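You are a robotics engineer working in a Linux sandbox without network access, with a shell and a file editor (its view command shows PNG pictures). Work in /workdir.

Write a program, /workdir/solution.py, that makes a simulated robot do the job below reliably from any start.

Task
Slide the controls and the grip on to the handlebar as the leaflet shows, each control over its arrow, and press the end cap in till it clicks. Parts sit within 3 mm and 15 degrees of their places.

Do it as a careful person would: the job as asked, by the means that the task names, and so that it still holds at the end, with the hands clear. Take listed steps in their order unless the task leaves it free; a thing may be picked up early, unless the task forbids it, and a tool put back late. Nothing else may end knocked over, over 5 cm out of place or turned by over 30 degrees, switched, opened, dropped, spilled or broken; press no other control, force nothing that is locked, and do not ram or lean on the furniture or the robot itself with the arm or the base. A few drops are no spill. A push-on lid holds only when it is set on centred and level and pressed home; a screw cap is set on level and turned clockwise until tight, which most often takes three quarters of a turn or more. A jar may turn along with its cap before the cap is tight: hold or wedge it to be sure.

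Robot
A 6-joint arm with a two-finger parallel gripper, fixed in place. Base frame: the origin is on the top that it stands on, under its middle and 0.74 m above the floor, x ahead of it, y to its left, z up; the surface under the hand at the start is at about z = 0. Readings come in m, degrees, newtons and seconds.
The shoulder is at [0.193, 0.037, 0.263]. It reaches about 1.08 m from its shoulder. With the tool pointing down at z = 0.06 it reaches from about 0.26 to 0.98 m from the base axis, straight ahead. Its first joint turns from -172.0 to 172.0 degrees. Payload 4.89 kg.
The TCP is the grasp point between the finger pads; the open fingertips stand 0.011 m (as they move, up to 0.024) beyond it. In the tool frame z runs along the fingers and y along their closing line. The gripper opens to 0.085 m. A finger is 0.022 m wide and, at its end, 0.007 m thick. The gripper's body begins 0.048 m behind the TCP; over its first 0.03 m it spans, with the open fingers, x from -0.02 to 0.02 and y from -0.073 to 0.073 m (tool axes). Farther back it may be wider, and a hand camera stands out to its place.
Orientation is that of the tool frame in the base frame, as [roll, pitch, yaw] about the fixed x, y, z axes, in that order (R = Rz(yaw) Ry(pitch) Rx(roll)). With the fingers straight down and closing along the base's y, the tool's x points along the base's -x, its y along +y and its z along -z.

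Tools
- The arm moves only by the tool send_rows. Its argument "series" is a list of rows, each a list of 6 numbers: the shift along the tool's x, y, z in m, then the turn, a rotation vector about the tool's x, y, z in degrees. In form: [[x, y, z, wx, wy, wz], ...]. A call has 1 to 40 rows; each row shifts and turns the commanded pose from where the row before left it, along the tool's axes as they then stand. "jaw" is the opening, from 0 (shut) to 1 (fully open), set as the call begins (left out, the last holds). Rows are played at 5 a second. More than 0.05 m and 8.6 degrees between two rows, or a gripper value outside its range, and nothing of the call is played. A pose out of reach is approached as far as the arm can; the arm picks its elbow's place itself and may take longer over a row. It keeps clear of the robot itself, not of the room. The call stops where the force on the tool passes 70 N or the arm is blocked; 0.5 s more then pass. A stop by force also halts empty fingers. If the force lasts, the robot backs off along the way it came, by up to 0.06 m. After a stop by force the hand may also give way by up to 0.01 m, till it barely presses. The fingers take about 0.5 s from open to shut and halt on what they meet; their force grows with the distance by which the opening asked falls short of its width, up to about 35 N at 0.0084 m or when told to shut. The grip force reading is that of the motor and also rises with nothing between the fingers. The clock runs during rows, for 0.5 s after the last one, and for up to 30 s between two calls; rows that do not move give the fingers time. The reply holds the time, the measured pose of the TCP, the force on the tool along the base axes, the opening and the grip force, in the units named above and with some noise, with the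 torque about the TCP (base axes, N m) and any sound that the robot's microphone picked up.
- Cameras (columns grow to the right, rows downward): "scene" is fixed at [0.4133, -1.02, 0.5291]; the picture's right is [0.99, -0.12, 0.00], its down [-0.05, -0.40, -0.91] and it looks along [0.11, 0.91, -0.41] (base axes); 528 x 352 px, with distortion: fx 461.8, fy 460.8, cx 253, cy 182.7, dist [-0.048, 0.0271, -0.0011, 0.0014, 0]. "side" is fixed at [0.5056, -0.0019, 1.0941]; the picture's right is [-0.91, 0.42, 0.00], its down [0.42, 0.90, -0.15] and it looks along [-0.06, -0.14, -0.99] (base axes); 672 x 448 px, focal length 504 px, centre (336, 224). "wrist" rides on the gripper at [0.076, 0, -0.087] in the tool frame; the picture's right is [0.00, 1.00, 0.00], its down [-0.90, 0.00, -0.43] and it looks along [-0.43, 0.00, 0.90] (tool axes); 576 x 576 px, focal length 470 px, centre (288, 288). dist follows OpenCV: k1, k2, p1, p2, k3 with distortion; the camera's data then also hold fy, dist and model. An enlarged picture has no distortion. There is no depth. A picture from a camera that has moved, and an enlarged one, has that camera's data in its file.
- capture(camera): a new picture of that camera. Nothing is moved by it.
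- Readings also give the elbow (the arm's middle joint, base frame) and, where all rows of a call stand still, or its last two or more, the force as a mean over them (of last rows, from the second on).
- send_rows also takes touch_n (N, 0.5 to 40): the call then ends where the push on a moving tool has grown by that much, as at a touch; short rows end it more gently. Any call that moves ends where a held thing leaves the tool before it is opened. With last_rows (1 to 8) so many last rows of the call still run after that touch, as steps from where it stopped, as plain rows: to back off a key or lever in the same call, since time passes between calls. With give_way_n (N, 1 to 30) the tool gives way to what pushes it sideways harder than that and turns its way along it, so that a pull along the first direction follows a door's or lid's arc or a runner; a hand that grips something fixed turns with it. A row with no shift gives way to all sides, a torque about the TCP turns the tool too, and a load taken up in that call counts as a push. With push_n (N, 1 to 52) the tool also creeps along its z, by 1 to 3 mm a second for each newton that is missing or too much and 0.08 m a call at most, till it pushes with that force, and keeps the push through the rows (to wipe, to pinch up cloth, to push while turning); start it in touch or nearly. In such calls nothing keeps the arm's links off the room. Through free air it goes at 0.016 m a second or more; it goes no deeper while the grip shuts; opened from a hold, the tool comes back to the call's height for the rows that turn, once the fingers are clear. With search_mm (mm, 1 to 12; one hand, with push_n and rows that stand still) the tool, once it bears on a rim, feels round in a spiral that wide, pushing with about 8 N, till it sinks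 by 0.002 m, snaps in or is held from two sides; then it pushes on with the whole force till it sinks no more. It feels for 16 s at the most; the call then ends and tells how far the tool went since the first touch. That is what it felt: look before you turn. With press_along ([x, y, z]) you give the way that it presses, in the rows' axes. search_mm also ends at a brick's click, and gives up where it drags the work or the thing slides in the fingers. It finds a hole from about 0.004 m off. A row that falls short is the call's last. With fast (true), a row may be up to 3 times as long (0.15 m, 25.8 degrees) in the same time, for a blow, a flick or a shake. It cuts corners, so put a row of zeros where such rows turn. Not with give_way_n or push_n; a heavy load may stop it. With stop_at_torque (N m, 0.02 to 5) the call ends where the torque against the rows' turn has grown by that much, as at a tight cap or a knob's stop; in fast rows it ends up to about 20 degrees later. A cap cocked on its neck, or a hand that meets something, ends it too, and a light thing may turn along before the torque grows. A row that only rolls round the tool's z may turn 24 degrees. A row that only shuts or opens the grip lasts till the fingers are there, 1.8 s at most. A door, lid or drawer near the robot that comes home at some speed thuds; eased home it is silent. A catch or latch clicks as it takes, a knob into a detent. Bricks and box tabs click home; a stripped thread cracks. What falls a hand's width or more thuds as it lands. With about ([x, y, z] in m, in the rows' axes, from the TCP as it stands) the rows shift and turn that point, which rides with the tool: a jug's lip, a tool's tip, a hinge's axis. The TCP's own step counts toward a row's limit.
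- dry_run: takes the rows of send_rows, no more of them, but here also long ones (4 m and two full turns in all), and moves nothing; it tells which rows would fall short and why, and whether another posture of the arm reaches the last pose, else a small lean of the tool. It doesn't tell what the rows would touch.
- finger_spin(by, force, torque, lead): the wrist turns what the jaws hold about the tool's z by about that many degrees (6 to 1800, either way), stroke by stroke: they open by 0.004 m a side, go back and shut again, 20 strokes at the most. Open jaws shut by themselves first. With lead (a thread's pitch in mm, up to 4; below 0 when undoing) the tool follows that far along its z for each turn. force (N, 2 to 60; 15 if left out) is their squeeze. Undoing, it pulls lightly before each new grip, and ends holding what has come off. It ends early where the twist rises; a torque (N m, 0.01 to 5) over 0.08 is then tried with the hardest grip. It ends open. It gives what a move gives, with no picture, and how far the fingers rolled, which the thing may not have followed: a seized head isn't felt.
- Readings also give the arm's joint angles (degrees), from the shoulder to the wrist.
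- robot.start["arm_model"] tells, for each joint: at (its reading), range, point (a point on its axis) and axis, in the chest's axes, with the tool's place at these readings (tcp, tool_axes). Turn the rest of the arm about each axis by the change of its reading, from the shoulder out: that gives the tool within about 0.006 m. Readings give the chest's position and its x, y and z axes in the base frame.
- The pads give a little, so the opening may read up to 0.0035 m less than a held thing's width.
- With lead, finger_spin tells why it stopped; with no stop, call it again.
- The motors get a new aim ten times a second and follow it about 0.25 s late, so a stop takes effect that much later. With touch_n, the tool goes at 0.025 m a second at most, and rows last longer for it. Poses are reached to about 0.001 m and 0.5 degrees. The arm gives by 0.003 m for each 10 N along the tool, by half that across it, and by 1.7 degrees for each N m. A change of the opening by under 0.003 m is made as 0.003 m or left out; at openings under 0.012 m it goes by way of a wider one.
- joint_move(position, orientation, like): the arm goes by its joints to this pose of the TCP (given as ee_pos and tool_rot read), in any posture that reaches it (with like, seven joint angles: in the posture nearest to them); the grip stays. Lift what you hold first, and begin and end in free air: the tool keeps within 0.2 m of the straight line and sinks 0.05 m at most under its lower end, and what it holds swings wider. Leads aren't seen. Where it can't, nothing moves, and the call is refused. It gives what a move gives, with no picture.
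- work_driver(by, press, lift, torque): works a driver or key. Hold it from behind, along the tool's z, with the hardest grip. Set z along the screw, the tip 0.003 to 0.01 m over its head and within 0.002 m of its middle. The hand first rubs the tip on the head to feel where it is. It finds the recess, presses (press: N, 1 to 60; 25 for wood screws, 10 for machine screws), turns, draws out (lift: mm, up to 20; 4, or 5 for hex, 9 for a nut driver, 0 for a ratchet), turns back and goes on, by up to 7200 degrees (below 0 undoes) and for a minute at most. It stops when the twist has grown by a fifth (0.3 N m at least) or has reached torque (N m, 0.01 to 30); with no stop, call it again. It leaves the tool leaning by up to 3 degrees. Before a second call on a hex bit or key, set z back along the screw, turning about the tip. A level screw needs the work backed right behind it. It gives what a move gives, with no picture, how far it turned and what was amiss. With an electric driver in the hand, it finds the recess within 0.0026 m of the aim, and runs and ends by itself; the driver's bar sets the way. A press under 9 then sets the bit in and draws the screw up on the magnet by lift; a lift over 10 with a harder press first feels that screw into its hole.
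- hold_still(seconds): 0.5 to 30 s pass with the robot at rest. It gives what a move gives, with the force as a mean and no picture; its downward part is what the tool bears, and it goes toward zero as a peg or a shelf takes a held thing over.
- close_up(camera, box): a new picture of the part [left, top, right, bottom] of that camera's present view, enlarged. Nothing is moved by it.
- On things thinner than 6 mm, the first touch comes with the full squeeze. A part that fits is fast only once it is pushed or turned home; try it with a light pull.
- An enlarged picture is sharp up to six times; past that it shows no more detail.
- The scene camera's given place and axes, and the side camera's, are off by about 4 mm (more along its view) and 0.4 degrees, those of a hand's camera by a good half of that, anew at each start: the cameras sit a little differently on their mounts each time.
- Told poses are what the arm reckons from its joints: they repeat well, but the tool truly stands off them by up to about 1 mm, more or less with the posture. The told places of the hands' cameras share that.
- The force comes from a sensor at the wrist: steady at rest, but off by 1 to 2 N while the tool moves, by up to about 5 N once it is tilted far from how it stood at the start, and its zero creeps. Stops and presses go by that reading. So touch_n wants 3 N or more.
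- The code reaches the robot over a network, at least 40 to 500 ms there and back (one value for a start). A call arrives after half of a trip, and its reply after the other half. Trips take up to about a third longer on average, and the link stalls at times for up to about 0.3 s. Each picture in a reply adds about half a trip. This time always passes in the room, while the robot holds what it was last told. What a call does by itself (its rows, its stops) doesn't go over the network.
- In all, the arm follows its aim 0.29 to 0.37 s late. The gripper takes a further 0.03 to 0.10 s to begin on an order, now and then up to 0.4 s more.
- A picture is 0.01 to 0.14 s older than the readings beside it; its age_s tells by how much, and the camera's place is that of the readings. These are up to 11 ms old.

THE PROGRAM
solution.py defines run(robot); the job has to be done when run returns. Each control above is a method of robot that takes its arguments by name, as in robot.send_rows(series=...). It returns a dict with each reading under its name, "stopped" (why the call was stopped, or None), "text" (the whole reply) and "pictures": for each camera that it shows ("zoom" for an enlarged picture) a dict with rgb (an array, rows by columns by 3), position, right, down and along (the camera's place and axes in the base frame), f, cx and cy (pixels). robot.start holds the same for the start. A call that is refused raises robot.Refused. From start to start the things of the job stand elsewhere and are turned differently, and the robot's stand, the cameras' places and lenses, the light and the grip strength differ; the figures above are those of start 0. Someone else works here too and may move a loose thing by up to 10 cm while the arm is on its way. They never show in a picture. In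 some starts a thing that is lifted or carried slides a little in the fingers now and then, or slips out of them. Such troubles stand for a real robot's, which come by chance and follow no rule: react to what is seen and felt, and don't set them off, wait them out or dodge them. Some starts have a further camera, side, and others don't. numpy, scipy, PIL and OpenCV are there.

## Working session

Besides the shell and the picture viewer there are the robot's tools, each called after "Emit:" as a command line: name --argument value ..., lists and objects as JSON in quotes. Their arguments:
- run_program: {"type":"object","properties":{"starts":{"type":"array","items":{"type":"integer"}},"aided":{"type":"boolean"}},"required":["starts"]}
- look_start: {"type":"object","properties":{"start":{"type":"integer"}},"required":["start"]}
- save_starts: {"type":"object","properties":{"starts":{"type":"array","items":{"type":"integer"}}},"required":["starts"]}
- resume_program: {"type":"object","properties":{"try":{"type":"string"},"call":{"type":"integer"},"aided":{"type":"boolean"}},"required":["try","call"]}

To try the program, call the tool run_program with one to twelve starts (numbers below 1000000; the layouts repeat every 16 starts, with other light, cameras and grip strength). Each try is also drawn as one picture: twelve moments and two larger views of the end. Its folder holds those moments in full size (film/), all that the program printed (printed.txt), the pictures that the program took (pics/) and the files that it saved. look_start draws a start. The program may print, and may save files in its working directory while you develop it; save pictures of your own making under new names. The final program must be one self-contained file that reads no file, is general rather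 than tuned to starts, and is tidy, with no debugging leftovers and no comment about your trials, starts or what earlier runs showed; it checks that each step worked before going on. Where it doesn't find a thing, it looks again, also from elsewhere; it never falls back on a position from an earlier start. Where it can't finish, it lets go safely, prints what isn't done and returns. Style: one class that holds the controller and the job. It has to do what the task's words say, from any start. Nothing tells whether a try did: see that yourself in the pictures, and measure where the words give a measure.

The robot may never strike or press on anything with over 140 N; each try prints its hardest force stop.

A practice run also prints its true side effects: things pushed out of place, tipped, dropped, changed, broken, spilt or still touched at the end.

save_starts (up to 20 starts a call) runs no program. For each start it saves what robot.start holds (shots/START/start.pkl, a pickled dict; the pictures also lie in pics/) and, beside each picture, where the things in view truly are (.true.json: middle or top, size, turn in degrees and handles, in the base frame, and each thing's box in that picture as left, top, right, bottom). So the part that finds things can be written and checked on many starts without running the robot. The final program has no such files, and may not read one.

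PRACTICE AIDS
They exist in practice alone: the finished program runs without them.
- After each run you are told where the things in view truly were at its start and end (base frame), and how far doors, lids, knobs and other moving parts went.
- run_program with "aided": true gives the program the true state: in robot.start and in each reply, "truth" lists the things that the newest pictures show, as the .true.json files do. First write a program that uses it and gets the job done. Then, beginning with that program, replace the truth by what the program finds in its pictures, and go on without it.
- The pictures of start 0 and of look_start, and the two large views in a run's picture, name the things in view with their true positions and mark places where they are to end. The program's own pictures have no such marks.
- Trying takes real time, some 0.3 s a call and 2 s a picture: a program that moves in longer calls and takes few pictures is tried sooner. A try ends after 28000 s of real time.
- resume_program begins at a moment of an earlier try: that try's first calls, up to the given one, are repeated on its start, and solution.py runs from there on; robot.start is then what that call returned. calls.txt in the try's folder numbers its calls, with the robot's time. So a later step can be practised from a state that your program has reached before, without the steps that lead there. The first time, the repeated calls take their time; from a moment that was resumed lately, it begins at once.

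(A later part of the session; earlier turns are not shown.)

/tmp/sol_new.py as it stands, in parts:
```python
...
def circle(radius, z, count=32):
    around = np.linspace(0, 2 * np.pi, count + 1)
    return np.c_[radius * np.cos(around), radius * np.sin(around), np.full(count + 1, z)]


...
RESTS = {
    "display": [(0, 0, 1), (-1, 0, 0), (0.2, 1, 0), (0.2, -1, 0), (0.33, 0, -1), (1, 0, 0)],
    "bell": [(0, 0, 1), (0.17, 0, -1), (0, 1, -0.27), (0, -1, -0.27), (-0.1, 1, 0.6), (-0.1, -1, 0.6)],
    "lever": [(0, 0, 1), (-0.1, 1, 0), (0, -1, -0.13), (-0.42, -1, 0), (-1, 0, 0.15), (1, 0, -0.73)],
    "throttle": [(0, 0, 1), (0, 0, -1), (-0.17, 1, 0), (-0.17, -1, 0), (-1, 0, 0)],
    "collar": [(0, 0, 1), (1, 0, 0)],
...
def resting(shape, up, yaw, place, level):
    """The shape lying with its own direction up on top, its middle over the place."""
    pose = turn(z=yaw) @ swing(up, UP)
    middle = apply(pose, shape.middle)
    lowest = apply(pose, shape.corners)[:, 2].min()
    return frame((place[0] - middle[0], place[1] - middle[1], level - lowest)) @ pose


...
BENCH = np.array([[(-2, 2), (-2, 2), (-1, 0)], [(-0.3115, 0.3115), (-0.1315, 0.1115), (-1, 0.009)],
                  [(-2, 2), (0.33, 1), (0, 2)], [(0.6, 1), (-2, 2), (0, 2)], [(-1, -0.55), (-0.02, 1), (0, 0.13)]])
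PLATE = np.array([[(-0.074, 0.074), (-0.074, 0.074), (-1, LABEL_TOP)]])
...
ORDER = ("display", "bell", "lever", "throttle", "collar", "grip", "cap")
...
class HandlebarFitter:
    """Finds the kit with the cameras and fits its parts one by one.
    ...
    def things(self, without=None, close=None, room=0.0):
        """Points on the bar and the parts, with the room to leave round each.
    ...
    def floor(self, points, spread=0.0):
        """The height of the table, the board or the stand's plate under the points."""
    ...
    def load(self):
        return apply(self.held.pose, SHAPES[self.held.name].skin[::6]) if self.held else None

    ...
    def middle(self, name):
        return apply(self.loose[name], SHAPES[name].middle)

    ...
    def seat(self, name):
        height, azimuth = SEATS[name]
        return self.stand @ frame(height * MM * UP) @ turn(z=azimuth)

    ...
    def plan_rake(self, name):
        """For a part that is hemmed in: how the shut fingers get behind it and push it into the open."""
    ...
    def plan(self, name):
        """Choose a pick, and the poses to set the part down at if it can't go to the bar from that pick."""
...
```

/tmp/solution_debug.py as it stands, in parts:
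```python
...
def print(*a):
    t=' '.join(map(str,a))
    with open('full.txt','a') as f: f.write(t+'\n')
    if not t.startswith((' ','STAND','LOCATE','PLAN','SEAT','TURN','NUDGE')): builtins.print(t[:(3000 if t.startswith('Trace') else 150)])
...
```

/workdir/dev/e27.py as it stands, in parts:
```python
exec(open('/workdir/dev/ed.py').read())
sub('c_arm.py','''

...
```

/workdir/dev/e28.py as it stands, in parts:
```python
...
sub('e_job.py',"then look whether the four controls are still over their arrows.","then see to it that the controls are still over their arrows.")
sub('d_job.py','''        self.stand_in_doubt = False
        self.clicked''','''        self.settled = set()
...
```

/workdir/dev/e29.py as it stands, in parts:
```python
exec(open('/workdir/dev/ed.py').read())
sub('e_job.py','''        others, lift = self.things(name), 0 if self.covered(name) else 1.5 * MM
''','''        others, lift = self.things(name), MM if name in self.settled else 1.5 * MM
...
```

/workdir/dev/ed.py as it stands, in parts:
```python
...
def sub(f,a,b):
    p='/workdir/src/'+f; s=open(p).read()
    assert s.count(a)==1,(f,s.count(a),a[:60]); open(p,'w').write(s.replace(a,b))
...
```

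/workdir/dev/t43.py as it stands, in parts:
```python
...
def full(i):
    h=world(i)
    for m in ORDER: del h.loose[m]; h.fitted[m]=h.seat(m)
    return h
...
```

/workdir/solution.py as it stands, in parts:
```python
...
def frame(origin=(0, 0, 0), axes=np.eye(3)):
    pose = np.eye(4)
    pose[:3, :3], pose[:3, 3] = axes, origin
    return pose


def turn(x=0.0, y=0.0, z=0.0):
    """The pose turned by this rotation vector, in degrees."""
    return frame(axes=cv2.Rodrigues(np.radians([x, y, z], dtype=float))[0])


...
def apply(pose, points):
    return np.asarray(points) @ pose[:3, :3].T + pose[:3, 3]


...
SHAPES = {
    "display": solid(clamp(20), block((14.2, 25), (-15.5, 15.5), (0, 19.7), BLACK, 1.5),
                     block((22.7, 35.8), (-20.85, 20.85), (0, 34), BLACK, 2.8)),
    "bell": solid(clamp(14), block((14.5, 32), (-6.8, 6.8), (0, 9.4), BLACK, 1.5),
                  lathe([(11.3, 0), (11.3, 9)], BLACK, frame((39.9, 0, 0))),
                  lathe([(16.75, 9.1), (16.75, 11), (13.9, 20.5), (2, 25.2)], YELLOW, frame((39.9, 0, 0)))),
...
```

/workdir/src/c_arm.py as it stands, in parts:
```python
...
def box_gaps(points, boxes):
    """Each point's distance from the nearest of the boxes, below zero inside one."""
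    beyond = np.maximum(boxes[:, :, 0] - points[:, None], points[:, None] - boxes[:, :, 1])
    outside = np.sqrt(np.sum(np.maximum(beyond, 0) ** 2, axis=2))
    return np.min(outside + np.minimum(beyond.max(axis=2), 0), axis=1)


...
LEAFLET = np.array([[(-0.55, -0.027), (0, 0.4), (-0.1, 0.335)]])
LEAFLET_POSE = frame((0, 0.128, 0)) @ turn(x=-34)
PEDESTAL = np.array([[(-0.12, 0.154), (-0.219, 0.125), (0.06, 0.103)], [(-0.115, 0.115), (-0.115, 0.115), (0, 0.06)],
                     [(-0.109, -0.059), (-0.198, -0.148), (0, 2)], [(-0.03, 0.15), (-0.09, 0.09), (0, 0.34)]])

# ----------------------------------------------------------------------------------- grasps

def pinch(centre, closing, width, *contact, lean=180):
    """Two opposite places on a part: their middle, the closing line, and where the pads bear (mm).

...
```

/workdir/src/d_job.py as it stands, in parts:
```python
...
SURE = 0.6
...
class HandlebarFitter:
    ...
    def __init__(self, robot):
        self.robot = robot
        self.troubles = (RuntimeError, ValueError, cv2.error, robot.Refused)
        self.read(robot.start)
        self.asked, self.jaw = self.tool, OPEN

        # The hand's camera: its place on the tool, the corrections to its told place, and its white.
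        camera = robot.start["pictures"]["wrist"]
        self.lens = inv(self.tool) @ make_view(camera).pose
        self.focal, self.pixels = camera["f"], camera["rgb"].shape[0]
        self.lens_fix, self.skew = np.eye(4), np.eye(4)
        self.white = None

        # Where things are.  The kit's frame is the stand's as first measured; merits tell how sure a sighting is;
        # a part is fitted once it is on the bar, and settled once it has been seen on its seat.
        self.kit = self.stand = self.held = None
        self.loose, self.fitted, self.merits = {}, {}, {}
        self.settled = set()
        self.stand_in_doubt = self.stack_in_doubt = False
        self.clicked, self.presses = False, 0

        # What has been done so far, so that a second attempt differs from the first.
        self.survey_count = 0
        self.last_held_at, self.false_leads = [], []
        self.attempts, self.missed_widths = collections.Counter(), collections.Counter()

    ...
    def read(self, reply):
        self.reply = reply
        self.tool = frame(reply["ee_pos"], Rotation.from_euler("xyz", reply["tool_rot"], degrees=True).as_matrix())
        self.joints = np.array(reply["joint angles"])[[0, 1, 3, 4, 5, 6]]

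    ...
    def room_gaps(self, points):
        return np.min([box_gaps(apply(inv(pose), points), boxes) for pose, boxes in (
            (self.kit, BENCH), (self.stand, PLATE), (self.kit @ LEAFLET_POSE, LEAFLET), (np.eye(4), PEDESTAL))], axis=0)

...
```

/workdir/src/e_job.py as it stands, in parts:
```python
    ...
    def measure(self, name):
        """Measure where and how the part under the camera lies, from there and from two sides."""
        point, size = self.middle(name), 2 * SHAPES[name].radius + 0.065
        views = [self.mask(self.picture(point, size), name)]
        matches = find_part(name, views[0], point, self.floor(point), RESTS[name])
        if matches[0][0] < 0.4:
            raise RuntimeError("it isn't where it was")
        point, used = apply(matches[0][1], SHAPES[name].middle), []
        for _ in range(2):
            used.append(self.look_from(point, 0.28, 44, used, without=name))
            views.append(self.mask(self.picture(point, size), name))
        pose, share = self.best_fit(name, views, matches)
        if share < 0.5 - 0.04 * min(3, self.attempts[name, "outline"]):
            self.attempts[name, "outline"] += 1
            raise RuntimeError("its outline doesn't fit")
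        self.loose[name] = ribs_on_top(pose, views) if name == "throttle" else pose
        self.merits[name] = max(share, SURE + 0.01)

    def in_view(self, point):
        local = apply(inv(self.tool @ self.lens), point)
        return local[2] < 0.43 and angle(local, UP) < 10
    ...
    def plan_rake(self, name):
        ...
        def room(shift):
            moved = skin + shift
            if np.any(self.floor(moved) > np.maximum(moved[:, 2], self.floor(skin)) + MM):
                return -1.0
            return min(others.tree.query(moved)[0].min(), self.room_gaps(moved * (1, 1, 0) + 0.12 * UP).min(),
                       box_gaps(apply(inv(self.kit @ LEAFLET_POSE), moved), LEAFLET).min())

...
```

View /workdir/runs/057_start75/film.png

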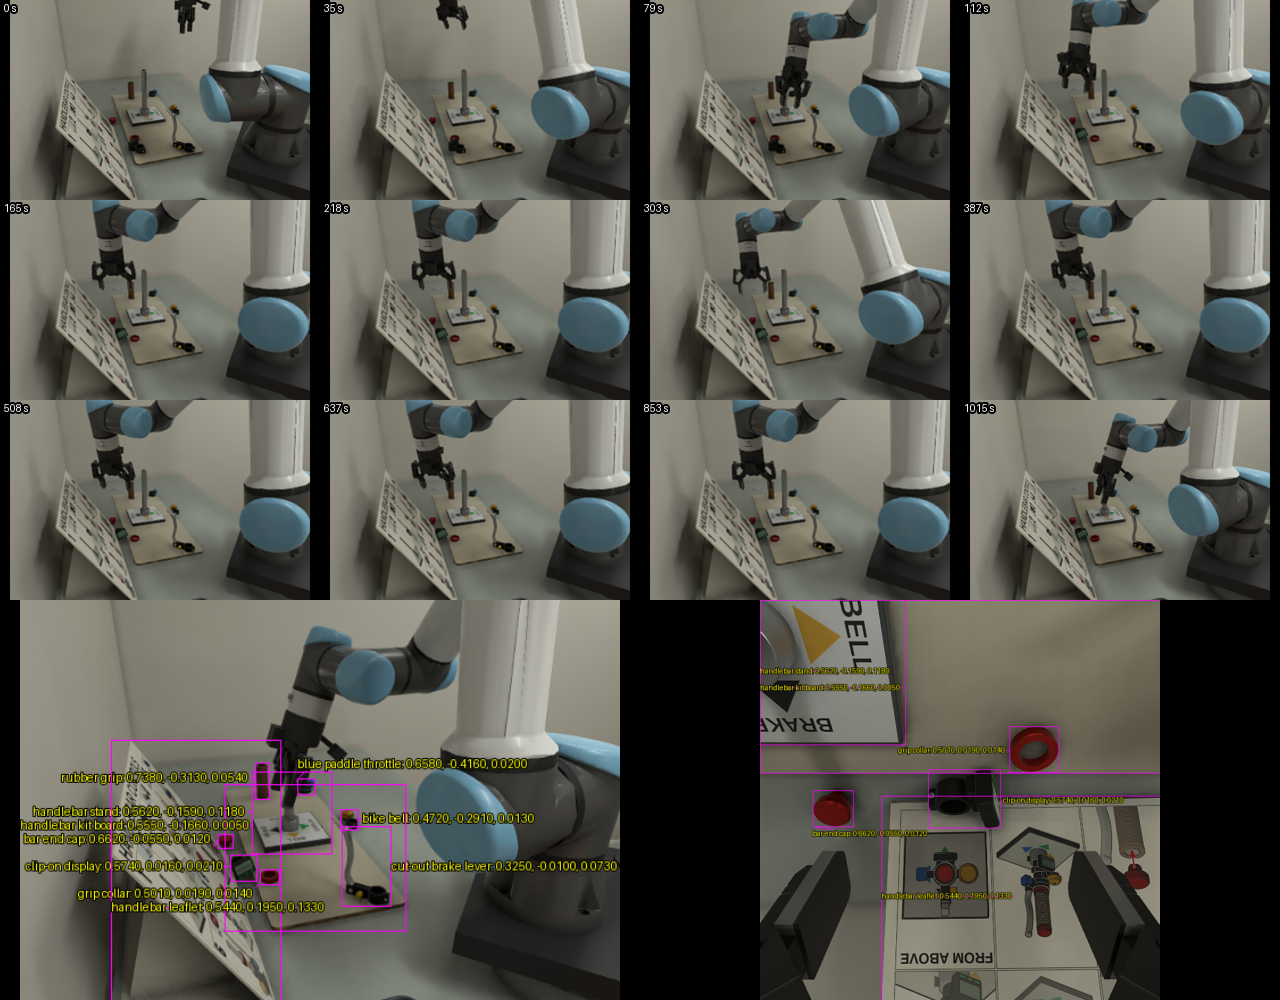

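```bash
cd /workdir; ls runs/057_start75 runs/057_start75/film; ls runs/057_start75/pics | tail -5; sed -n 1,75p runs/057_start75/calls.txt | cut -c1-150; cat dev/debug.py
```

```text
runs/057_start75:
calls.txt
film
film.png
pics
printed.txt
solution.py

runs/057_start75/film:
00_0s.png
01_35s.png
02_79s.png
03_112s.png
04_165s.png
05_218s.png
06_303s.png
07_387s.png
08_508s.png
09_637s.png
10_853s.png
11_1015s.png
282_zoom.png
284_zoom.json
284_zoom.png
286_zoom.json
286_zoom.png
1 3.0 s send_rows
2 3.2 s capture
3 5.9 s send_rows
4 6.1 s close_up
5 10.5 s send_rows
6 10.7 s close_up
7 14.2 s send_rows
8 14.4 s close_up
9 23.3 s send_rows
10 23.5 s close_up
11 26.1 s send_rows
12 26.3 s capture
13 35.4 s send_rows
14 35.6 s capture
15 41.9 s send_rows
16 42.1 s capture
17 46.3 s send_rows
18 46.5 s capture
19 51.6 s send_rows
20 51.9 s capture
21 57.2 s close_up
22 61.3 s send_rows
23 61.5 s close_up
24 67.4 s send_rows
25 67.6 s close_up
26 79.2 s send_rows
27 83.4 s send_rows
28 83.6 s close_up
29 85.0 s send_rows
30 87.9 s send_rows
31 89.8 s send_rows
32 91.9 s send_rows
33 92.1 s close_up
34 98.8 s send_rows
35 100.6 s send_rows
36 102.7 s send_rows
37 102.9 s capture
38 112.0 s send_rows
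39 112.2 s capture
40 131.1 s close_up
41 134.8 s send_rows
42 135.0 s close_up
43 139.6 s send_rows
44 139.8 s close_up
45 155.7 s send_rows
46 155.9 s capture
47 164.7 s close_up
48 168.7 s send_rows
49 168.9 s close_up
50 174.1 s send_rows
51 174.3 s close_up
52 188.9 s send_rows
53 189.1 s capture
54 193.5 s close_up
55 196.5 s send_rows
56 196.8 s close_up
57 201.9 s send_rows
58 202.2 s close_up
59 217.7 s send_rows
60 218.1 s capture
61 228.1 s close_up
62 231.9 s send_rows
63 232.1 s close_up
64 237.3 s send_rows
65 237.5 s close_up
66 254.0 s send_rows
67 254.2 s capture
68 259.1 s close_up
69 262.1 s send_rows
70 262.3 s close_up
71 267.4 s send_rows
72 267.6 s close_up
73 285.1 s send_rows
74 285.4 s capture
75 293.7 s close_up


# ============================ development only ============================
import zlib, pickle, time, traceback, builtins
_FULL=[]; _OUT=[]
def print(*a):
    t=' '.join(map(str,a))
    with open('full.txt','a') as f: f.write(t+'\n')
    if not t.startswith((' ','STAND','LOCATE','PLAN','SEAT','TURN','NUDGE')): builtins.print(t[:(3000 if t.startswith('Trace') else 150)])
_N={'display':'clip-on display','bell':'bike bell','lever':'cut-out brake lever','throttle':'blue paddle throttle','collar':'grip collar','grip':'rubber grip','cap':'bar end cap'}
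def _show(T): return f"{np.round(T[:3,3]*1000,1).tolist()} yaw {heading(T[:3,0]):.1f} up {np.round(np.degrees(np.arcsin(np.clip(T[2,:2],-1,1))),1).tolist()} tilt {angle(T[:3,2],UP):.1f}"
def _r(x,n=1): return np.round(np.asarray(x,float),n).tolist()
class _Spy:
    def __init__(s,r): s.r=r; s.start=r.start; s.n=0; s.truth={}; s.Refused=r.Refused; s.see(r.start); s.last=None; s.t0=time.time()
    def see(s,o):
        for t in o.get('truth') or []: s.truth[t['name']]=t
    def __getattr__(s,k):
        f=getattr(s.r,k)
        def g(**kw):
            o=f(**kw); s.n+=1; s.see(o)
            if k=='send_rows':
                ex={a:(_r(b,2) if not isinstance(b,bool) else b) for a,b in kw.items() if a!='series'}
                extra=[l for l in o['text'].split('\n') if l.split(':')[0] not in o and not l.startswith(('chest','joints','hardest','truth','mean')) and l.strip()]
                print(f"    #{s.n} t{o['time']:.0f} n{len(kw['series'])} {ex or ''} p{_r(np.array(o['ee_pos'])*1000)} F{o['contact_force']} w{o['opening']*1000:.1f}",('STOP '+str(o['stopped']).replace('the force on the tool changed by as much as was asked','touch').replace('stopped in ','').split(';')[0][:70]) if o['stopped'] else '',('HEARD '+str(o['heard'])) if o.get('heard') else '',' | '.join(extra)[:200] if 'push_n' in kw else '')
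            elif o.get('pictures'): s.last=list(o['pictures'].values())[0]
            return o
        return g
_LOG=[]
class Debug(HandlebarFitter):
    def picture(s,*a,**k):
        v=super().picture(*a,**k); v.n=s.robot.n; v.args=dict(n=v.n,white=s.white,fix=s.lens_fix,skew=s.skew,lens=s.lens.copy(),tool=v.tool,opening=s.reply['opening'],dist=float(project(v,a[0])[1]) if a else s.tool[2,3]+.1); s.views.append(v)
        if len(s.views)>6: s.views[-7]=None
        return v
    def note(s,kind,name,pose,since,**k):
        _LOG.append(dict(kind=kind,name=name,pose=pose,views=[dict(v.args,hidden=np.packbits(v.hidden>0),behind=zlib.compress(v.behind.tobytes())) for v in s.views[since:]],kit=s.kit,stand=s.stand,loose=dict(s.loose),fitted=dict(s.fitted),**k))
    def true(s,name):
        t=s.robot.truth.get(_N[name])
        if not t: return ''
        a=np.radians(t['yaw']); c=np.array(t['centre'][:2])+{'display':7.5,'bell':18,'lever':24.5,'throttle':15.7}.get(name,0)*MM*np.array([-np.sin(a),np.cos(a)])
        return f"TRUE {_r(c*1000)} z{_r(np.array(t['foot_top_z'])*1000,0)} yaw {(t['yaw']+90)%360-180} tilt {t['tilt']}"
    def find_stand(s):
        s.views=[]
        try: super().find_stand()
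        finally:
            if s.stand is not None: s.note('stand','stand',s.stand,max(0,len(s.views)-4))
        print('STAND',_show(s.stand),'fix',_r(step_between(np.eye(4),s.lens_fix)*[1000,1000,1000,1,1,1],2),'skew',_r(s.skew[:3,3]*1000,2),'white',s.white,s.robot.truth.get('handlebar stand'))
    def spot_parts(s,v):
        old=dict(s.loose); t=time.time(); s.note('survey','',None,len(s.views)-1,merits=dict(s.merits),truth=dict(s.robot.truth)); super().spot_parts(v)
        for n in s.loose:
            if old.get(n) is not s.loose[n]: print('  SPOT',n,f'{s.merits[n]:.2f}',_show(s.loose[n]),s.true(n))
        for n in old:
            if n not in s.loose: print('  LOST',n)
        print('  spot time',round(time.time()-t,1),'pic',v.n)
    def best_fit(s,name,views,matches):
        t=time.time(); pose,share=super().best_fit(name,views,matches)
        print('LOCATE',name,f'merit {matches[0][0]:.2f} share {share:.2f}',_show(pose),s.true(name),f'({time.time()-t:.1f}s)'); s.note('locate',name,pose,len(s.views)-len(views),share=share); return pose,share
    def plan(s,name):
        t=time.time(); p,tg=super().plan(name)
        if p is None: print('RAKE',name); return p,tg
        print('PLAN',name,f'cost {p.cost:.1f} lean {angle(p.tool[:3,2],-UP)*np.sign(p.tool[2,0]):.0f} az {heading(-(inv(p.hold))[:3,2]):.0f} w {p.width*1000:.1f} open {p.opening*1000:.0f}','q',_r(joints_for(p.tool),0),'RESTAGE' if tg else 'direct',f'({time.time()-t:.1f}s)'); return p,tg
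    def take(s,name,pick):
        k=len(s.views); _SH.clear()
        try: super().take(name,pick)
        finally:
            print('  TAKE share',_r(_SH,2),'shift',_r((s.tool@s.held.pose-pick.part)[:3,3]*1000) if s.held else '','w',s.reply['opening'])
            if len(s.views)>k: _LOG.append(dict(kind='near',name=name,pose=pick.part,views=[dict(s.views[k].args,hidden=np.packbits(s.views[k].hidden>0))]))
    def check_hold(s):
        old=s.held.pose; k=len(s.views); _SH.clear()
        try: super().check_hold()
        finally:
            d=step_between(old,s.held.pose)
            print('  HOLD',s.held.name,'change',_r(d*[1000,1000,1000,1,1,1]),'shares',_r(_SH,2),'in tool',_r(s.held.pose[:3,3]*1000),'axis',_r(np.degrees(np.arcsin(s.held.pose[1,2]))),_show(s.tool@s.held.pose),s.true(s.held.name))
            if len(s.views)>k: s.note('hold',s.held.name,s.views[k].tool@s.held.pose,k,before=s.views[k].tool@old)
    def sight_bar(s):
        old=s.stand; k=len(s.views); _SH.clear()
        try: super().sight_bar()
        finally: print('  BAR moved',_r((s.stand-old)[:2,3]*1000,2),'share',_r(max(_SH or [0]),2)); s.note('bar','bore',s.stand,k)
    def thread(s,m,u):
        print(f'  MOUNT cost {m.cost:.1f} drop {m.drop*1000:.0f} lean {angle(m.tool[:3,2],-UP):.0f} az {heading(-(inv(s.stand)@m.tool)[:3,2]):.0f} q',_r(joints_for(m.tool),0))
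        ok=super().thread(m,u); print('  THREAD',ok,_show(inv(s.stand)@s.tool@s.held.pose) if s.held else ''); return ok
    def thread_grip(s,m,o):
        print(f'  MOUNT cost {m.cost:.1f} drop {m.drop*1000:.0f} q',_r(joints_for(m.tool),0)); ok=super().thread_grip(m,o); print('  THREAD',ok,_show(inv(s.stand)@s.tool@s.held.pose)); return ok
    def inspect(s,name):
        k=len(s.views); _FB.clear(); t=time.time(); seen=super().inspect(name); pose=s.fitted.get(name,s.loose.get(name))
        print('SEAT',name,'shares',_r(_FB,2),_show(inv(s.seat(name))@pose) if pose is not None else None,s.true(name),f'({time.time()-t:.0f}s)'); s.note('seat',name,pose if pose is not None else s.seat(name),k); return seen
    def plan_turn(s,name,pose):
        t=time.time(); p=super().plan_turn(name,pose); p and print('TURN',name,f'w {p.width*1000:.0f} lean {angle(p.tool[:3,2],-UP):.0f}',_show(inv(s.seat(name))@p.end@p.hold),f'({time.time()-t:.0f}s)'); return p
    def plan_nudge(s,name,pose):
        p=super().plan_nudge(name,pose); p and print('NUDGE',name,f'lean {angle(p.way[0][:3,2],-UP):.0f}','from',round(heading((inv(s.seat(name))@pose)[:3,0])),'to',round(heading((inv(s.seat(name))@p.way[-1]@inv(p.touch))[:3,0]))); return p
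    def fit(s,name):
        _LOG.append(dict(kind='fit',name=name,pose=None,views=[],n=s.robot.n,state=_state(s))); print('  FIT',name,'call',s.robot.n,'t',s.reply['time']); pickle.dump(_LOG,open('log.pkl','wb')); super().fit(name)
def _state(s): return pickle.loads(pickle.dumps({k:v for k,v in s.__dict__.items() if k not in('robot','views','reply','troubles')}))
_RE=RuntimeError; _D=[]
class RuntimeError(_RE):
    def __init__(s,m):
        super().__init__(m)
        if _D: _LOG.append(dict(kind='error',name=m[:14].replace(' ','_'),pose=None,views=[],state=pickle.loads(pickle.dumps({k:v for k,v in _D[0].__dict__.items() if k not in('robot','views','reply','troubles')}))))
_SH=[]; _refine=refine
def refine(*a,**k):
    out=_refine(*a,**k); _SH.append(out[1]); return out
_FB=[]; _fob=fit_on_bar; _fr=fit_rims
def fit_on_bar(*a):
    out=_fob(*a); _FB.append(out[1]); return out
def fit_rims(*a):
    out=_fr(*a); _SH.append(out[1]); return out
def run(robot):
    d=Debug(_Spy(robot)); d.troubles=(RuntimeError,robot.Refused); _D.append(d); t=time.time(); c=time.process_time()
    try: d.run()
    except Exception: print(traceback.format_exc())
    finally:
        pickle.dump(_LOG,open('log.pkl','wb')); print('END real',round(time.time()-t),'cpu',round(time.process_time()-c),'calls',d.robot.n,'pictures',len(d.views),'sim',d.reply['time'])
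_rot=ribs_on_top
def ribs_on_top(pose,views):
    out=_rot(pose,views); print('  RIBS',ribs_show(pose,views),'FLIPPED' if out is not pose else 'kept',_show(out)); return out
```

```bash
cd /workdir; ls runs/057_start75/pics | grep png | sed -n 14,30p; cat dev/r6.py; ls dev; python3 - <<'EOF'
from PIL import Image
import glob
fs=sorted(glob.glob('/workdir/runs/057_start75/pics/*.png'))
fs=[f for f in fs if 36<=int(f.split('/')[-1][:3])<=60][:6]
W=Image.new('RGB',(1500,1000))
for k,f in enumerate(fs): W.paste(Image.open(f).resize((500,500)),(k%3*500,k//3*500))
W.save('/tmp/m.png'); print(fs)
EOF
```

```text
027_zoom.png
030_zoom.png
033_zoom.png
037_zoom.png
044_zoom.png
049_wrist.png
052_wrist.png
053_zoom.png
056_zoom.png
059_zoom.png
062_wrist.png
063_zoom.png
066_zoom.png
069_zoom.png
072_wrist.png
073_zoom.png
075_zoom.png
# practice only: begin the job afresh from a resumed moment, some parts being on the bar already
ON=['display']; UPTO='bell'; MOST=6
def run(robot):
    spy=_Spy(robot); r=robot.send_rows(series=[STILL]*2,jaw=1.0); pics={}
    for c in ('scene','wrist'): pics.update(spy.capture(camera=c)['pictures'])
    spy.start={**r,'pictures':pics}
    d=Debug(spy); d.troubles=(RuntimeError,robot.Refused); _D.append(d)
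    try:
        global find_label
        t=spy.truth['handlebar stand']; P=frame((*t['centre'][:2],0))@turn(z=t['yaw']); keep=find_label; find_label=lambda v:(1,P)
        d.find_stand(); find_label=keep
        for n in ON: d.fitted[n]=d.seat(n); d.settled.add(n)
        d.survey(); plan=Debug.plan; count=[0]
        def counted(s,name):
            count[0]+=1
            if count[0]>MOST: raise KeyboardInterrupt
            return plan(s,name)
        Debug.plan=counted; d.fit(UPTO)
    except KeyboardInterrupt: print('enough')
    except Exception: print(traceback.format_exc())
    finally: pickle.dump(_LOG,open('log.pkl','wb'))
b1.py
b2.py
b3.py
b4.py
base.py
build.sh
bundle.py
c1.py
c2.py
chaos.py
debug.py
e1.py
e10.py
e11.py
e12.py
e13.py
e14.py
e15.py
e16.py
e17.py
e18.py
e19.py
e2.py
e20.py
e21.py
e22.py
e23.py
e24.py
e25.py
e26.py
e27.py
e28.py
e29.py
e3.py
e4.py
e5.py
e6.py
e7.py
e8.py
e9.py
ed.py
final_v1.py
final_v2.py
final_v3.py
kin.py
lay.py
mont.py
ov.py
pall.sh
r1.py
r2.py
r3.py
r4.py
r5.py
r6.py
raw.py
rbase.py
t1.py
t10.py
t11.py
t12.py
t13.py
t14.py
t15.py
t16.py
t17.py
t18.py
t19.py
t2.py
t20.py
t21.py
t22.py
t23.py
t24.py
t25.py
t26.py
t27.py
t28.py
t29.py
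t3.py
t30.py
t31.py
t32.py
t33.py
t34.py
t35.py
t36.py
t37.py
t38.py
t39.py
t4.py
t40.py
t41.py
t42.py
t43.py
t5.py
t6.py
t7.py
t8.py
t9.py
util.py
vis.py
x.sh
x1.py
x2.py
x3.py
x4.py
x5.py
x6.py
xbase.py
['/workdir/runs/057_start75/pics/037_zoom.png', '/workdir/runs/057_start75/pics/044_zoom.png', '/workdir/runs/057_start75/pics/049_wrist.png', '/workdir/runs/057_start75/pics/052_wrist.png', '/workdir/runs/057_start75/pics/053_zoom.png', '/workdir/runs/057_start75/pics/056_zoom.png']
```

View /tmp/m.png

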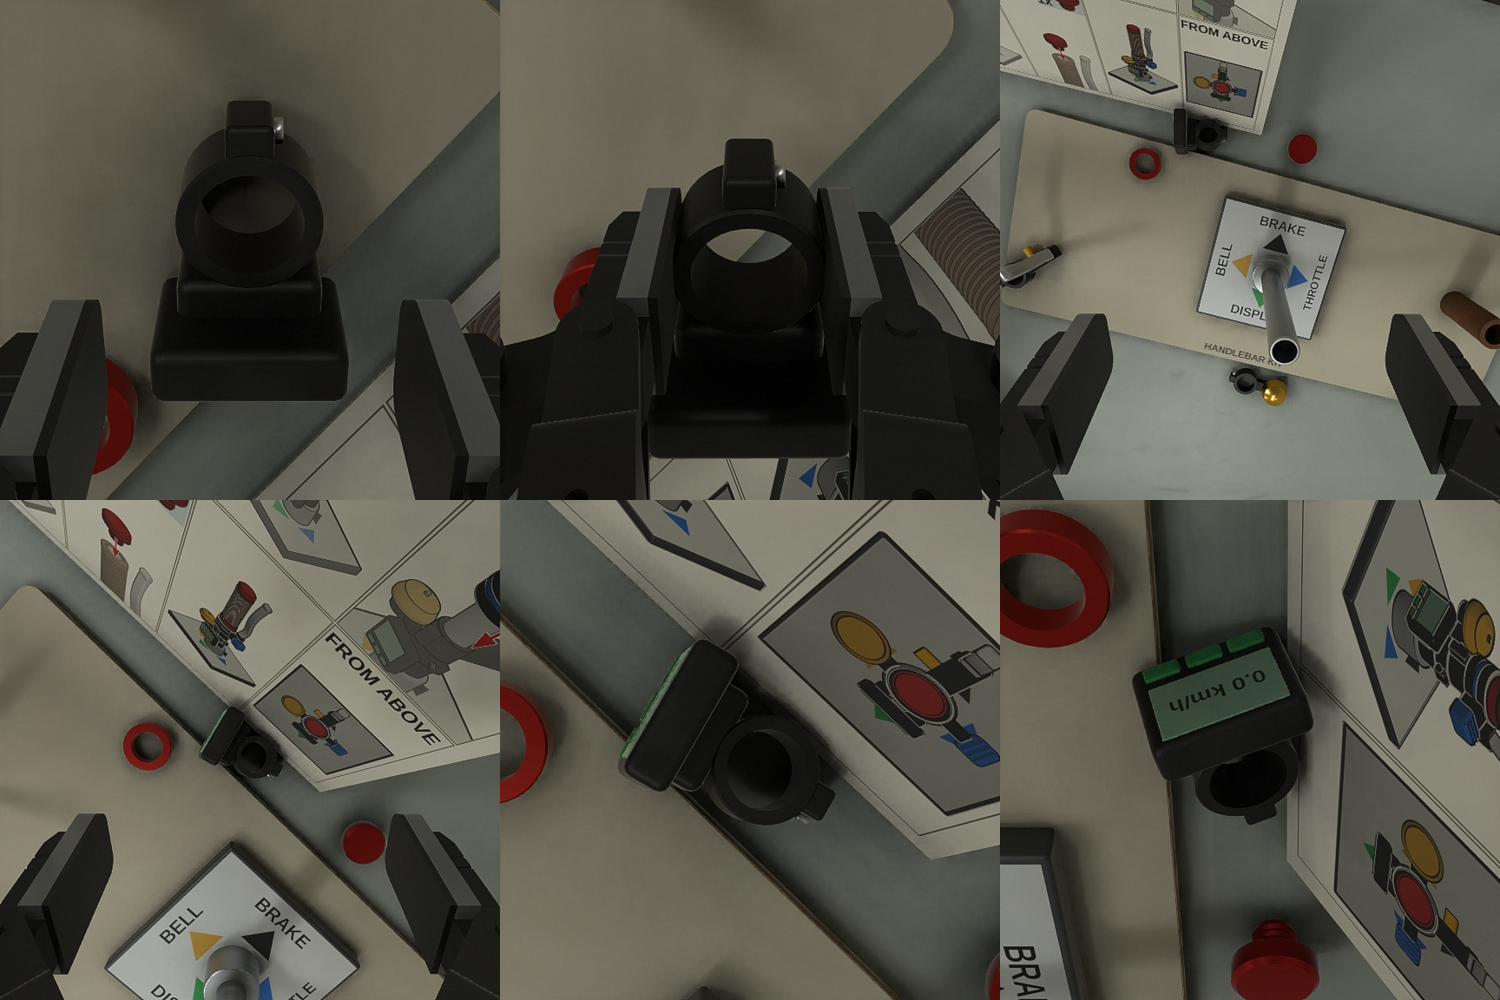

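```bash
cd /workdir; grep -n "LEAFLET" src/*.py; sed -e "s/ON=\['display'\]; UPTO='bell'/ON=[]; UPTO='display'/" dev/r6.py > dev/r7.py
cat > /tmp/e2.py <<'EOF'
exec(open('/workdir/dev/ed.py').read())
sub('c_arm.py','''LEAFLET_POSE = frame((0, 0.128, 0)) @ turn(x=-34)
''','''LEAFLET_POSE = frame((0, 0.128, 0)) @ turn(x=-34)
''')
sub('d_job.py','''        self.kit = self.stand = self.held = None
''','''        self.kit = self.stand = self.held = None
        self.leaflet = LEAFLET_POSE
''')
sub('d_job.py','''(self.kit @ LEAFLET_POSE, LEAFLET), (np.eye(4), PEDESTAL))], axis=0)''','''(self.kit @ self.leaflet, LEAFLET), (np.eye(4), PEDESTAL))], axis=0)''')
sub('e_job.py','''apply(inv(self.kit @ LEAFLET_POSE), moved)''','''apply(inv(self.kit @ self.leaflet), moved)''')
sub('e_job.py','''        self.merits[name] = max(share, SURE + 0.01)

''','''        self.merits[name] = max(share, SURE + 0.01)
        self.leaflet = leaflet_behind(apply(inv(self.kit) @ pose, SHAPES[name].skin))

''')
sub('c_arm.py','''

# ----------------------------------------------------------------------------------- grasps
''','''

def leaflet_behind(points):
    """The leaflet's pose, set back from the foremost that it may have as far as a part at these points shows it to be."""
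    local = apply(inv(LEAFLET_POSE), points)
    inside = local[box_gaps(local, LEAFLET) < 0]
    return LEAFLET_POSE @ frame((0, min(inside[:, 1].max(initial=0), 0.03), 0))


# ----------------------------------------------------------------------------------- grasps
''')
EOF
python3 /tmp/e2.py; bash dev/build.sh dev/r7.py 2>&1 | tail -2; cat dev/build.sh; tail -3 solution.py
```

```text
src/c_arm.py:114:LEAFLET = np.array([[(-0.55, -0.027), (0, 0.4), (-0.1, 0.335)]])
src/c_arm.py:115:LEAFLET_POSE = frame((0, 0.128, 0)) @ turn(x=-34)
src/d_job.py:152:            (self.kit, BENCH), (self.stand, PLATE), (self.kit @ LEAFLET_POSE, LEAFLET), (np.eye(4), PEDESTAL))], axis=0)
src/e_job.py:358:                       box_gaps(apply(inv(self.kit @ LEAFLET_POSE), moved), LEAFLET).min())
2131 solution.py
#!/bin/bash
cd /workdir; cat src/[a-y]_*.py > solution.py; [ "$1" != final ] && cat dev/debug.py $1 >> solution.py; python3 -c "import ast;ast.parse(open('/workdir/solution.py').read())"; wc -l solution.py
    except KeyboardInterrupt: print('enough')
    except Exception: print(traceback.format_exc())
    finally: pickle.dump(_LOG,open('log.pkl','wb'))
```

Emit:
resume_program --try "057_start75" --call 35 --aided true

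```text
start 75: the program ran to its end; ended at 315 s after 91 calls; force stops 0; side effects: none; picture: runs/058_start75/film.png
truly, at the start (base frame, m): clip-on display middle [0.453, 0.071, 0.026], turned 84.0 degrees; bike bell middle [0.472, -0.291, 0.013], turned 40.0 degrees; cut-out brake lever middle [0.325, -0.01, 0.073], turned 90.0 degrees; blue paddle throttle middle [0.658, -0.416, 0.02], turned 5.0 degrees; grip collar middle [0.501, 0.019, 0.014], turned -46.0 degrees; rubber grip middle [0.738, -0.313, 0.054], turned -127.0 degrees; bar end cap middle [0.662, -0.055, 0.012], turned 100.0 degrees; handlebar stand middle [0.562, -0.159, 0.118], turned -45.0 degrees; handlebar kit board middle [0.555, -0.166, 0.005], turned -45.0 degrees
truly, at the end (base frame, m): clip-on display middle [0.557, -0.164, 0.066], turned -45.0 degrees; bike bell middle [0.472, -0.291, 0.013], turned 40.0 degrees; cut-out brake lever middle [0.325, -0.01, 0.073], turned 90.0 degrees; blue paddle throttle middle [0.658, -0.416, 0.02], turned 5.0 degrees; grip collar middle [0.501, 0.019, 0.014], turned -46.0 degrees; rubber grip middle [0.738, -0.313, 0.054], turned -127.0 degrees; bar end cap middle [0.662, -0.055, 0.012], turned 100.0 degrees; handlebar stand middle [0.562, -0.159, 0.118], turned -45.0 degrees; handlebar kit board middle [0.555, -0.166, 0.005], turned -45.0 degrees
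```

```bash
cd /workdir; bash dev/build.sh final; cp solution.py /tmp/sol_new.py; grep -n "def resting" -A10 src/b_vision.py; ls runs/*/log.pkl | tail -30 | tr '\n' ' '
cat > dev/t50.py <<'EOF'
import sys,glob,pickle,time; sys.path.insert(0,'/tmp')
import numpy as np, sol_new as N
from sol_new import *
rng=np.random.default_rng(int(sys.argv[1])); T=float(sys.argv[2]); t0=time.time()
states={}
for f in sorted(glob.glob('/workdir/runs/*/log.pkl'))[-60:]:
    try: log=pickle.load(open(f,'rb'))
    except Exception: continue
    for e in log:
        if e['kind']=='fit' and e['name']=='display' and len(e['state']['loose'])==7:
            states[int(f.split('start')[1].split('/')[0])%16]=e['state']
print('layouts',sorted(states),flush=True)
def make(k):
    d=N.HandlebarFitter.__new__(N.HandlebarFitter); d.__dict__.update(pickle.loads(pickle.dumps(states[k])))
    d.missed_widths=collections.Counter(); d.leaflet=LEAFLET_POSE; return d
bad=[]
while time.time()-t0<T:
    k=rng.choice(sorted(states)); d=make(k); name=rng.choice([n for n in ORDER if n!='grip'])
    for n in ORDER[:ORDER.index(name)]: d.loose.pop(n); d.fitted[n]=d.seat(n)
    d.loose.pop(name); zone=rng.choice(['gutter','plate','edge','part'])
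    th=d.things()
    for _ in range(400):
        up=RESTS[name][rng.integers(len(RESTS[name]))]
        if zone=='gutter': p=(rng.uniform(-.3,-.03),rng.uniform(.12,.15))
        elif zone=='plate': p=rng.uniform(-.11,.11,2)
        elif zone=='edge': p=(rng.uniform(-.3,.3),rng.choice([-.15,.13])+rng.uniform(-.02,.02))
        else:
            if not d.loose: zone='plate'; continue
            p=apply(inv(d.kit),d.loose[rng.choice(list(d.loose))][:3,3])[:2]+rng.uniform(-.05,.05,2)
        P=apply(d.kit,(*p,0)); pose=resting(SHAPES[name],up,rng.uniform(0,360),P,float(d.floor(P)))
        sk=apply(pose,SHAPES[name].skin)
        if np.all(sk[:,2]>d.floor(sk)-.0005) and th.tree.query(sk)[0].min()>.001 and box_gaps(apply(inv(d.kit@frame((0,.02,0))@LEAFLET_POSE),sk),LEAFLET).min()>0: break
    else: continue
    d.loose[name]=pose; d.leaflet=leaflet_behind(apply(inv(d.kit),sk)); t=time.time()
    try:
        pk,tg=d.plan(name)
        if pk is None: d.plan_rake(name); res='rake'
        else: res='put' if tg else 'bar'
    except RuntimeError as e: res='FAIL '+str(e); bad.append((k,name,pickle.dumps(d.__dict__))); pickle.dump(bad,open(f'/tmp/bad{sys.argv[1]}.pkl','wb'))
    print(k,zone,name,up,np.round(np.array(p)*1000),res,f'{time.time()-t:.0f}s',flush=True)
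EOF
(OMP_NUM_THREADS=1 python3 dev/t50.py 1 480 > /tmp/mc1.txt 2>&1 &) ; OMP_NUM_THREADS=1 python3 dev/t50.py 2 480 > /tmp/mc2.txt 2>&1; sleep 10; head -1 /tmp/mc1.txt; cat /tmp/mc1.txt /tmp/mc2.txt | awk '{print $2}' | sort | uniq -c; grep -h -c . /tmp/mc?.txt; grep -h "FAIL\|rake\|Error" /tmp/mc?.txt
```

```text
1996 solution.py
296:def resting(shape, up, yaw, place, level):
297-    """The shape lying with its own direction up on top, its middle over the place."""
298-    pose = turn(z=yaw) @ swing(up, UP)
299-    middle = apply(pose, shape.middle)
300-    lowest = apply(pose, shape.corners)[:, 2].min()
301-    return frame((place[0] - middle[0], place[1] - middle[1], level - lowest)) @ pose
302-
303-
304-def showing(shape, pose, view):
305-    """The share of the shape that the view has in sight, and the share of that in the right colours."""
306-    in_sight = np.mean(sample(view.hidden, project(view, apply(pose, shape.skin[::5]))[0], 1) == 0)
runs/031_start33/log.pkl runs/031_start34/log.pkl runs/031_start36/log.pkl runs/033_start19/log.pkl runs/033_start37/log.pkl runs/033_start38/log.pkl runs/033_start39/log.pkl runs/034_start40/log.pkl runs/034_start41/log.pkl runs/035_start42/log.pkl runs/035_start43/log.pkl runs/035_start44/log.pkl runs/035_start45/log.pkl runs/036_start42/log.pkl runs/036_start43/log.pkl runs/036_start44/log.pkl runs/036_start45/log.pkl runs/038_start45/log.pkl runs/039_start43/log.pkl runs/040_start45/log.pkl runs/041_start44/log.pkl runs/042_start46/log.pkl runs/042_start53/log.pkl runs/047_start53/log.pkl runs/050_start61/log.pkl runs/051_start61/log.pkl runs/052_start61/log.pkl runs/054_start61/log.pkl runs/055_start61/log.pkl runs/058_start75/log.pkl layouts [0, 1, 2, 3, 4, 5, 6, 7, 8, 9, 10, 11, 12, 13, 14, 15]
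      6 
      4 "/tmp/sol_new.py",
      2 "/workdir/dev/t50.py",
      2 'HandlebarFitter'
      2 (most
      2 +=
      2 =
      2 [0,
11
11
AttributeError: 'HandlebarFitter' object has no attribute 'attempts'
AttributeError: 'HandlebarFitter' object has no attribute 'attempts'
```

```bash
cd /workdir; sed -i 's/d.missed_widths=collections.Counter();/d.missed_widths=collections.Counter(); d.attempts=collections.Counter();/' dev/t50.py
(OMP_NUM_THREADS=1 python3 dev/t50.py 1 480 > /tmp/mc1.txt 2>&1 &) ; OMP_NUM_THREADS=1 python3 dev/t50.py 2 480 > /tmp/mc2.txt 2>&1; sleep 10; cat /tmp/mc1.txt /tmp/mc2.txt | awk '{print $2}' | sort | uniq -c; grep -h -c . /tmp/mc?.txt; grep -h "FAIL\|rake\|Error" /tmp/mc?.txt
```

```text
      2 [0,
     27 edge
     34 gutter
     18 part
     24 plate
53
52
4 gutter cap (1, 0, 0) [-97. 128.] FAIL the hand can't get at it 3s
4 part display (0.2, 1, 0) [146.  47.] rake 20s
11 gutter lever (1, 0, -0.73) [-294.  122.] FAIL the hand can't get at it 10s
1 gutter cap (1, 0, 0) [-299.  131.] rake 4s
5 part collar (0, 0, 1) [355. -17.] FAIL the hand can't get at it 28s
12 gutter lever (1, 0, -0.73) [-54. 135.] FAIL the hand can't get at it 14s
4 gutter bell (0, 1, -0.27) [-287.  140.] FAIL the hand can't get at it 15s
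13 plate lever (-0.42, -1, 0) [-42.   3.] FAIL the hand can't get at it 31s
13 gutter collar (1, 0, 0) [-64. 124.] FAIL the hand can't get at it 15s
4 gutter bell (-0.1, -1, 0.6) [-68. 129.] FAIL the hand can't get at it 14s
0 gutter cap (1, 0, 0) [-298.  133.] rake 3s
13 gutter bell (0, 1, -0.27) [-126.  132.] FAIL the hand can't get at it 17s
13 edge collar (0, 0, 1) [ -1. 138.] FAIL the hand can't get at it 29s
14 part collar (1, 0, 0) [ 96. -48.] rake 44s
1 gutter cap (1, 0, 0) [-131.  141.] rake 4s
15 gutter lever (1, 0, -0.73) [-287.  140.] rake 13s
6 gutter display (1, 0, 0) [-193.  135.] FAIL the hand can't get at it 8s
7 plate display (0.2, -1, 0) [-25.  51.] rake 8s
7 gutter collar (1, 0, 0) [-224.  124.] FAIL the hand can't get at it 12s
11 gutter display (0.2, -1, 0) [-299.  122.] FAIL the hand can't get at it 10s
9 gutter display (1, 0, 0) [-203.  136.] FAIL the hand can't get at it 11s
15 gutter lever (1, 0, -0.73) [-180.  136.] FAIL the hand can't get at it 12s
15 edge display (-1, 0, 0) [-294. -161.] FAIL the hand can't get at it 7s
```

```bash
cd /workdir; cat > dev/t51.py <<'EOF'
import sys,glob,pickle,time; sys.path.insert(0,'/tmp')
import numpy as np, sol_new as N
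from sol_new import *
bad=pickle.load(open('/tmp/bad1.pkl','rb'))+pickle.load(open('/tmp/bad2.pkl','rb'))
ims=[]
for i,(k,name,s) in enumerate(bad):
    d=N.HandlebarFitter.__new__(N.HandlebarFitter); d.__dict__.update(pickle.loads(s))
    c=apply(inv(d.kit),d.middle(name)); im=np.full((300,300,3),255,np.uint8)
    px=lambda p:np.c_[150+(p[:,0]-c[0])*1200,150-(p[:,1]-c[1])*1200].astype(int)
    for b,col in ((BENCH[1],(180,220,240)),(PLATE[0],(200,200,200)),(np.array([(-.55,-.027),(.128,.4)]),(230,200,200)),(np.array([(-.5,-.05),(.148,.4)]),(200,160,160))):
        q=px(np.array([b[:2,0],b[:2,1]])); cv2.rectangle(im,tuple(map(int,q[0])),tuple(map(int,q[1])),col,-1)
    for n,p in {**d.fitted,**d.loose}.items():
        sk=apply(inv(d.kit)@p,SHAPES[n].skin)
        for (u,v),z in zip(px(sk),sk[:,2]): cv2.circle(im,(int(u),int(v)),1,(0,0,255) if n==name else (int(min(255,z*2000)),90,0),-1)
    r=apply(inv(d.kit),np.zeros(3)); cv2.putText(im,f'{i} L{k} {name} r{norm(d.middle(name)[:2]):.2f} base {r[0]:.2f},{r[1]:.2f}',(3,14),0,.42,(0,0,0)); cv2.rectangle(im,(0,0),(299,299),(0,0,0)); ims.append(im)
while len(ims)%4: ims.append(ims[0]*0)
cv2.imwrite('/tmp/m.png',np.vstack([np.hstack(ims[k:k+4]) for k in range(0,len(ims),4)]))
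EOF
python3 dev/t51.py
```

```text
(no output)
```

View /tmp/m.png

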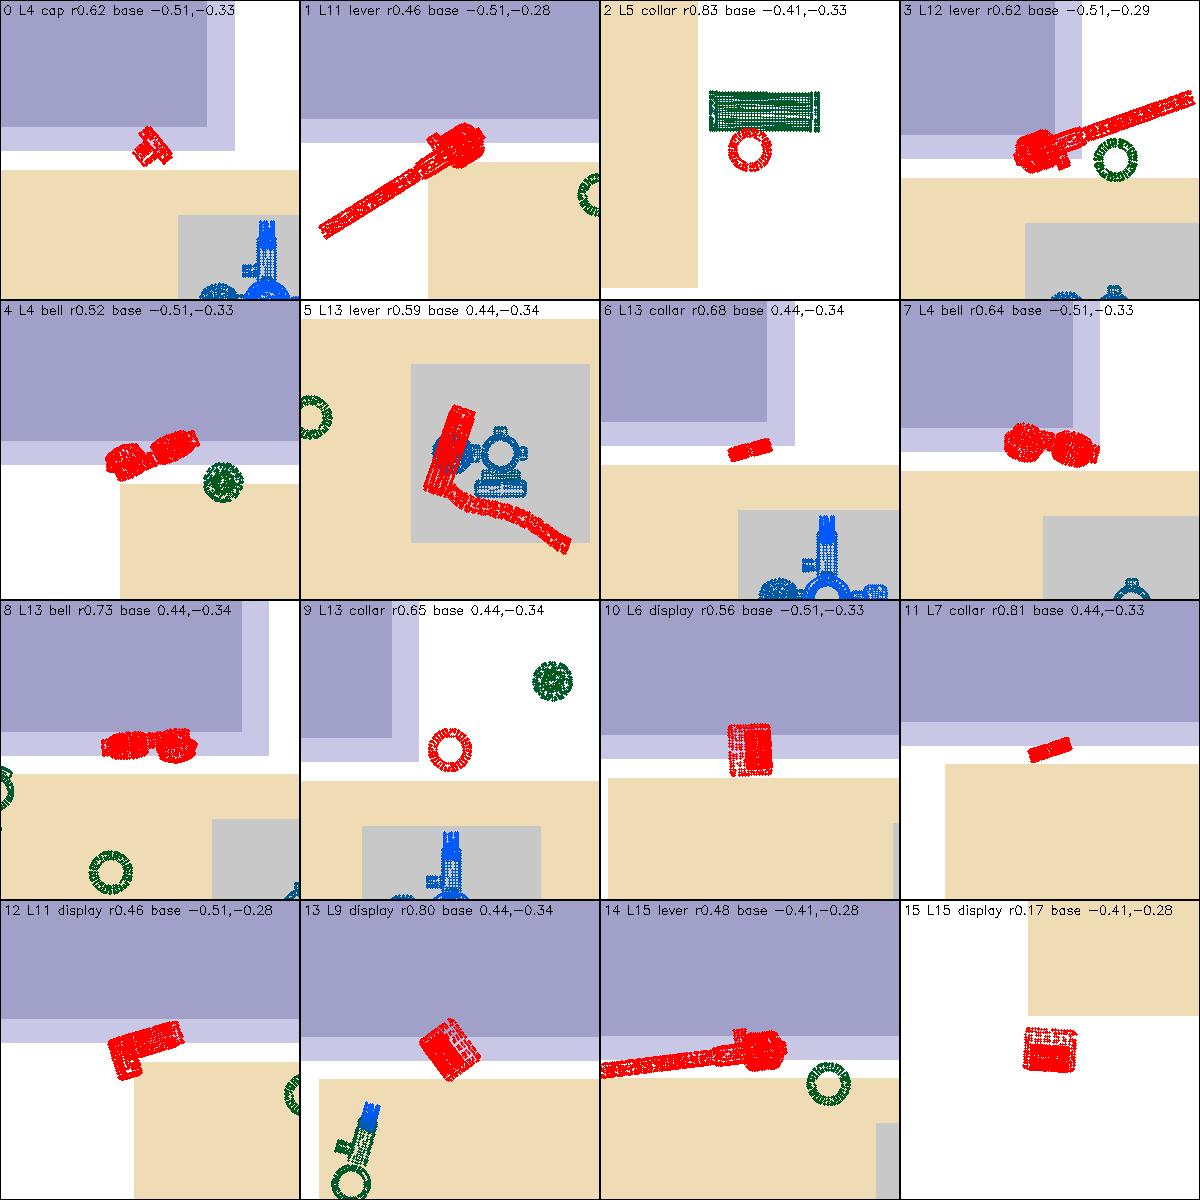

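```bash
cd /workdir; cat > dev/t52.py <<'EOF'
import sys,glob,pickle,time; sys.path.insert(0,'/tmp')
import numpy as np, sol_new as N
from sol_new import *
bad=pickle.load(open('/tmp/bad1.pkl','rb'))+pickle.load(open('/tmp/bad2.pkl','rb'))
for i,(k,name,s) in list(enumerate(bad))[int(sys.argv[1])::2]:
    out=[]
    for back in (0.005,0.01,0.016,0.022):
        d=N.HandlebarFitter.__new__(N.HandlebarFitter); d.__dict__.update(pickle.loads(s))
        b=(inv(LEAFLET_POSE)@d.leaflet)[1,3]
        if back<b: continue
        d.leaflet=LEAFLET_POSE@frame((-back,back,0))
        try:
            pk,tg=d.plan(name)
            if pk is None: d.plan_rake(name); res='rake'
            else: res='put' if tg else 'bar'
        except RuntimeError as e: res='FAIL'
        out.append((back,res))
        if res!='FAIL': break
    print(i,name,round(b,3),out,flush=True)
EOF
(OMP_NUM_THREADS=1 python3 dev/t52.py 1 > /tmp/a1.txt 2>&1 &) ; OMP_NUM_THREADS=1 python3 dev/t52.py 0 > /tmp/a0.txt 2>&1; while pgrep -f t52.py >/dev/null; do sleep 2; done; sort -n /tmp/a0.txt /tmp/a1.txt
```

```text
0 cap 0.01 [(0.016, 'FAIL'), (0.022, 'FAIL')]
1 lever 0.004 [(0.005, 'FAIL'), (0.01, 'FAIL'), (0.016, 'put')]
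2 collar 0.0 [(0.005, 'FAIL'), (0.01, 'FAIL'), (0.016, 'FAIL'), (0.022, 'FAIL')]
3 lever 0.011 [(0.016, 'put')]
4 bell 0.016 [(0.016, 'FAIL'), (0.022, 'FAIL')]
5 lever 0.0 [(0.005, 'FAIL'), (0.01, 'FAIL'), (0.016, 'FAIL'), (0.022, 'FAIL')]
6 collar 0.001 [(0.005, 'put')]
7 bell 0.011 [(0.016, 'put')]
8 bell 0.013 [(0.016, 'put')]
9 collar 0.0 [(0.005, 'put')]
10 display 0.01 [(0.016, 'bar')]
11 collar 0.001 [(0.005, 'put')]
12 display 0.011 [(0.016, 'FAIL'), (0.022, 'FAIL')]
13 display 0.011 [(0.016, 'put')]
14 lever 0.011 [(0.016, 'FAIL'), (0.022, 'rake')]
15 display 0.0 [(0.005, 'FAIL'), (0.01, 'FAIL'), (0.016, 'FAIL'), (0.022, 'FAIL')]
```

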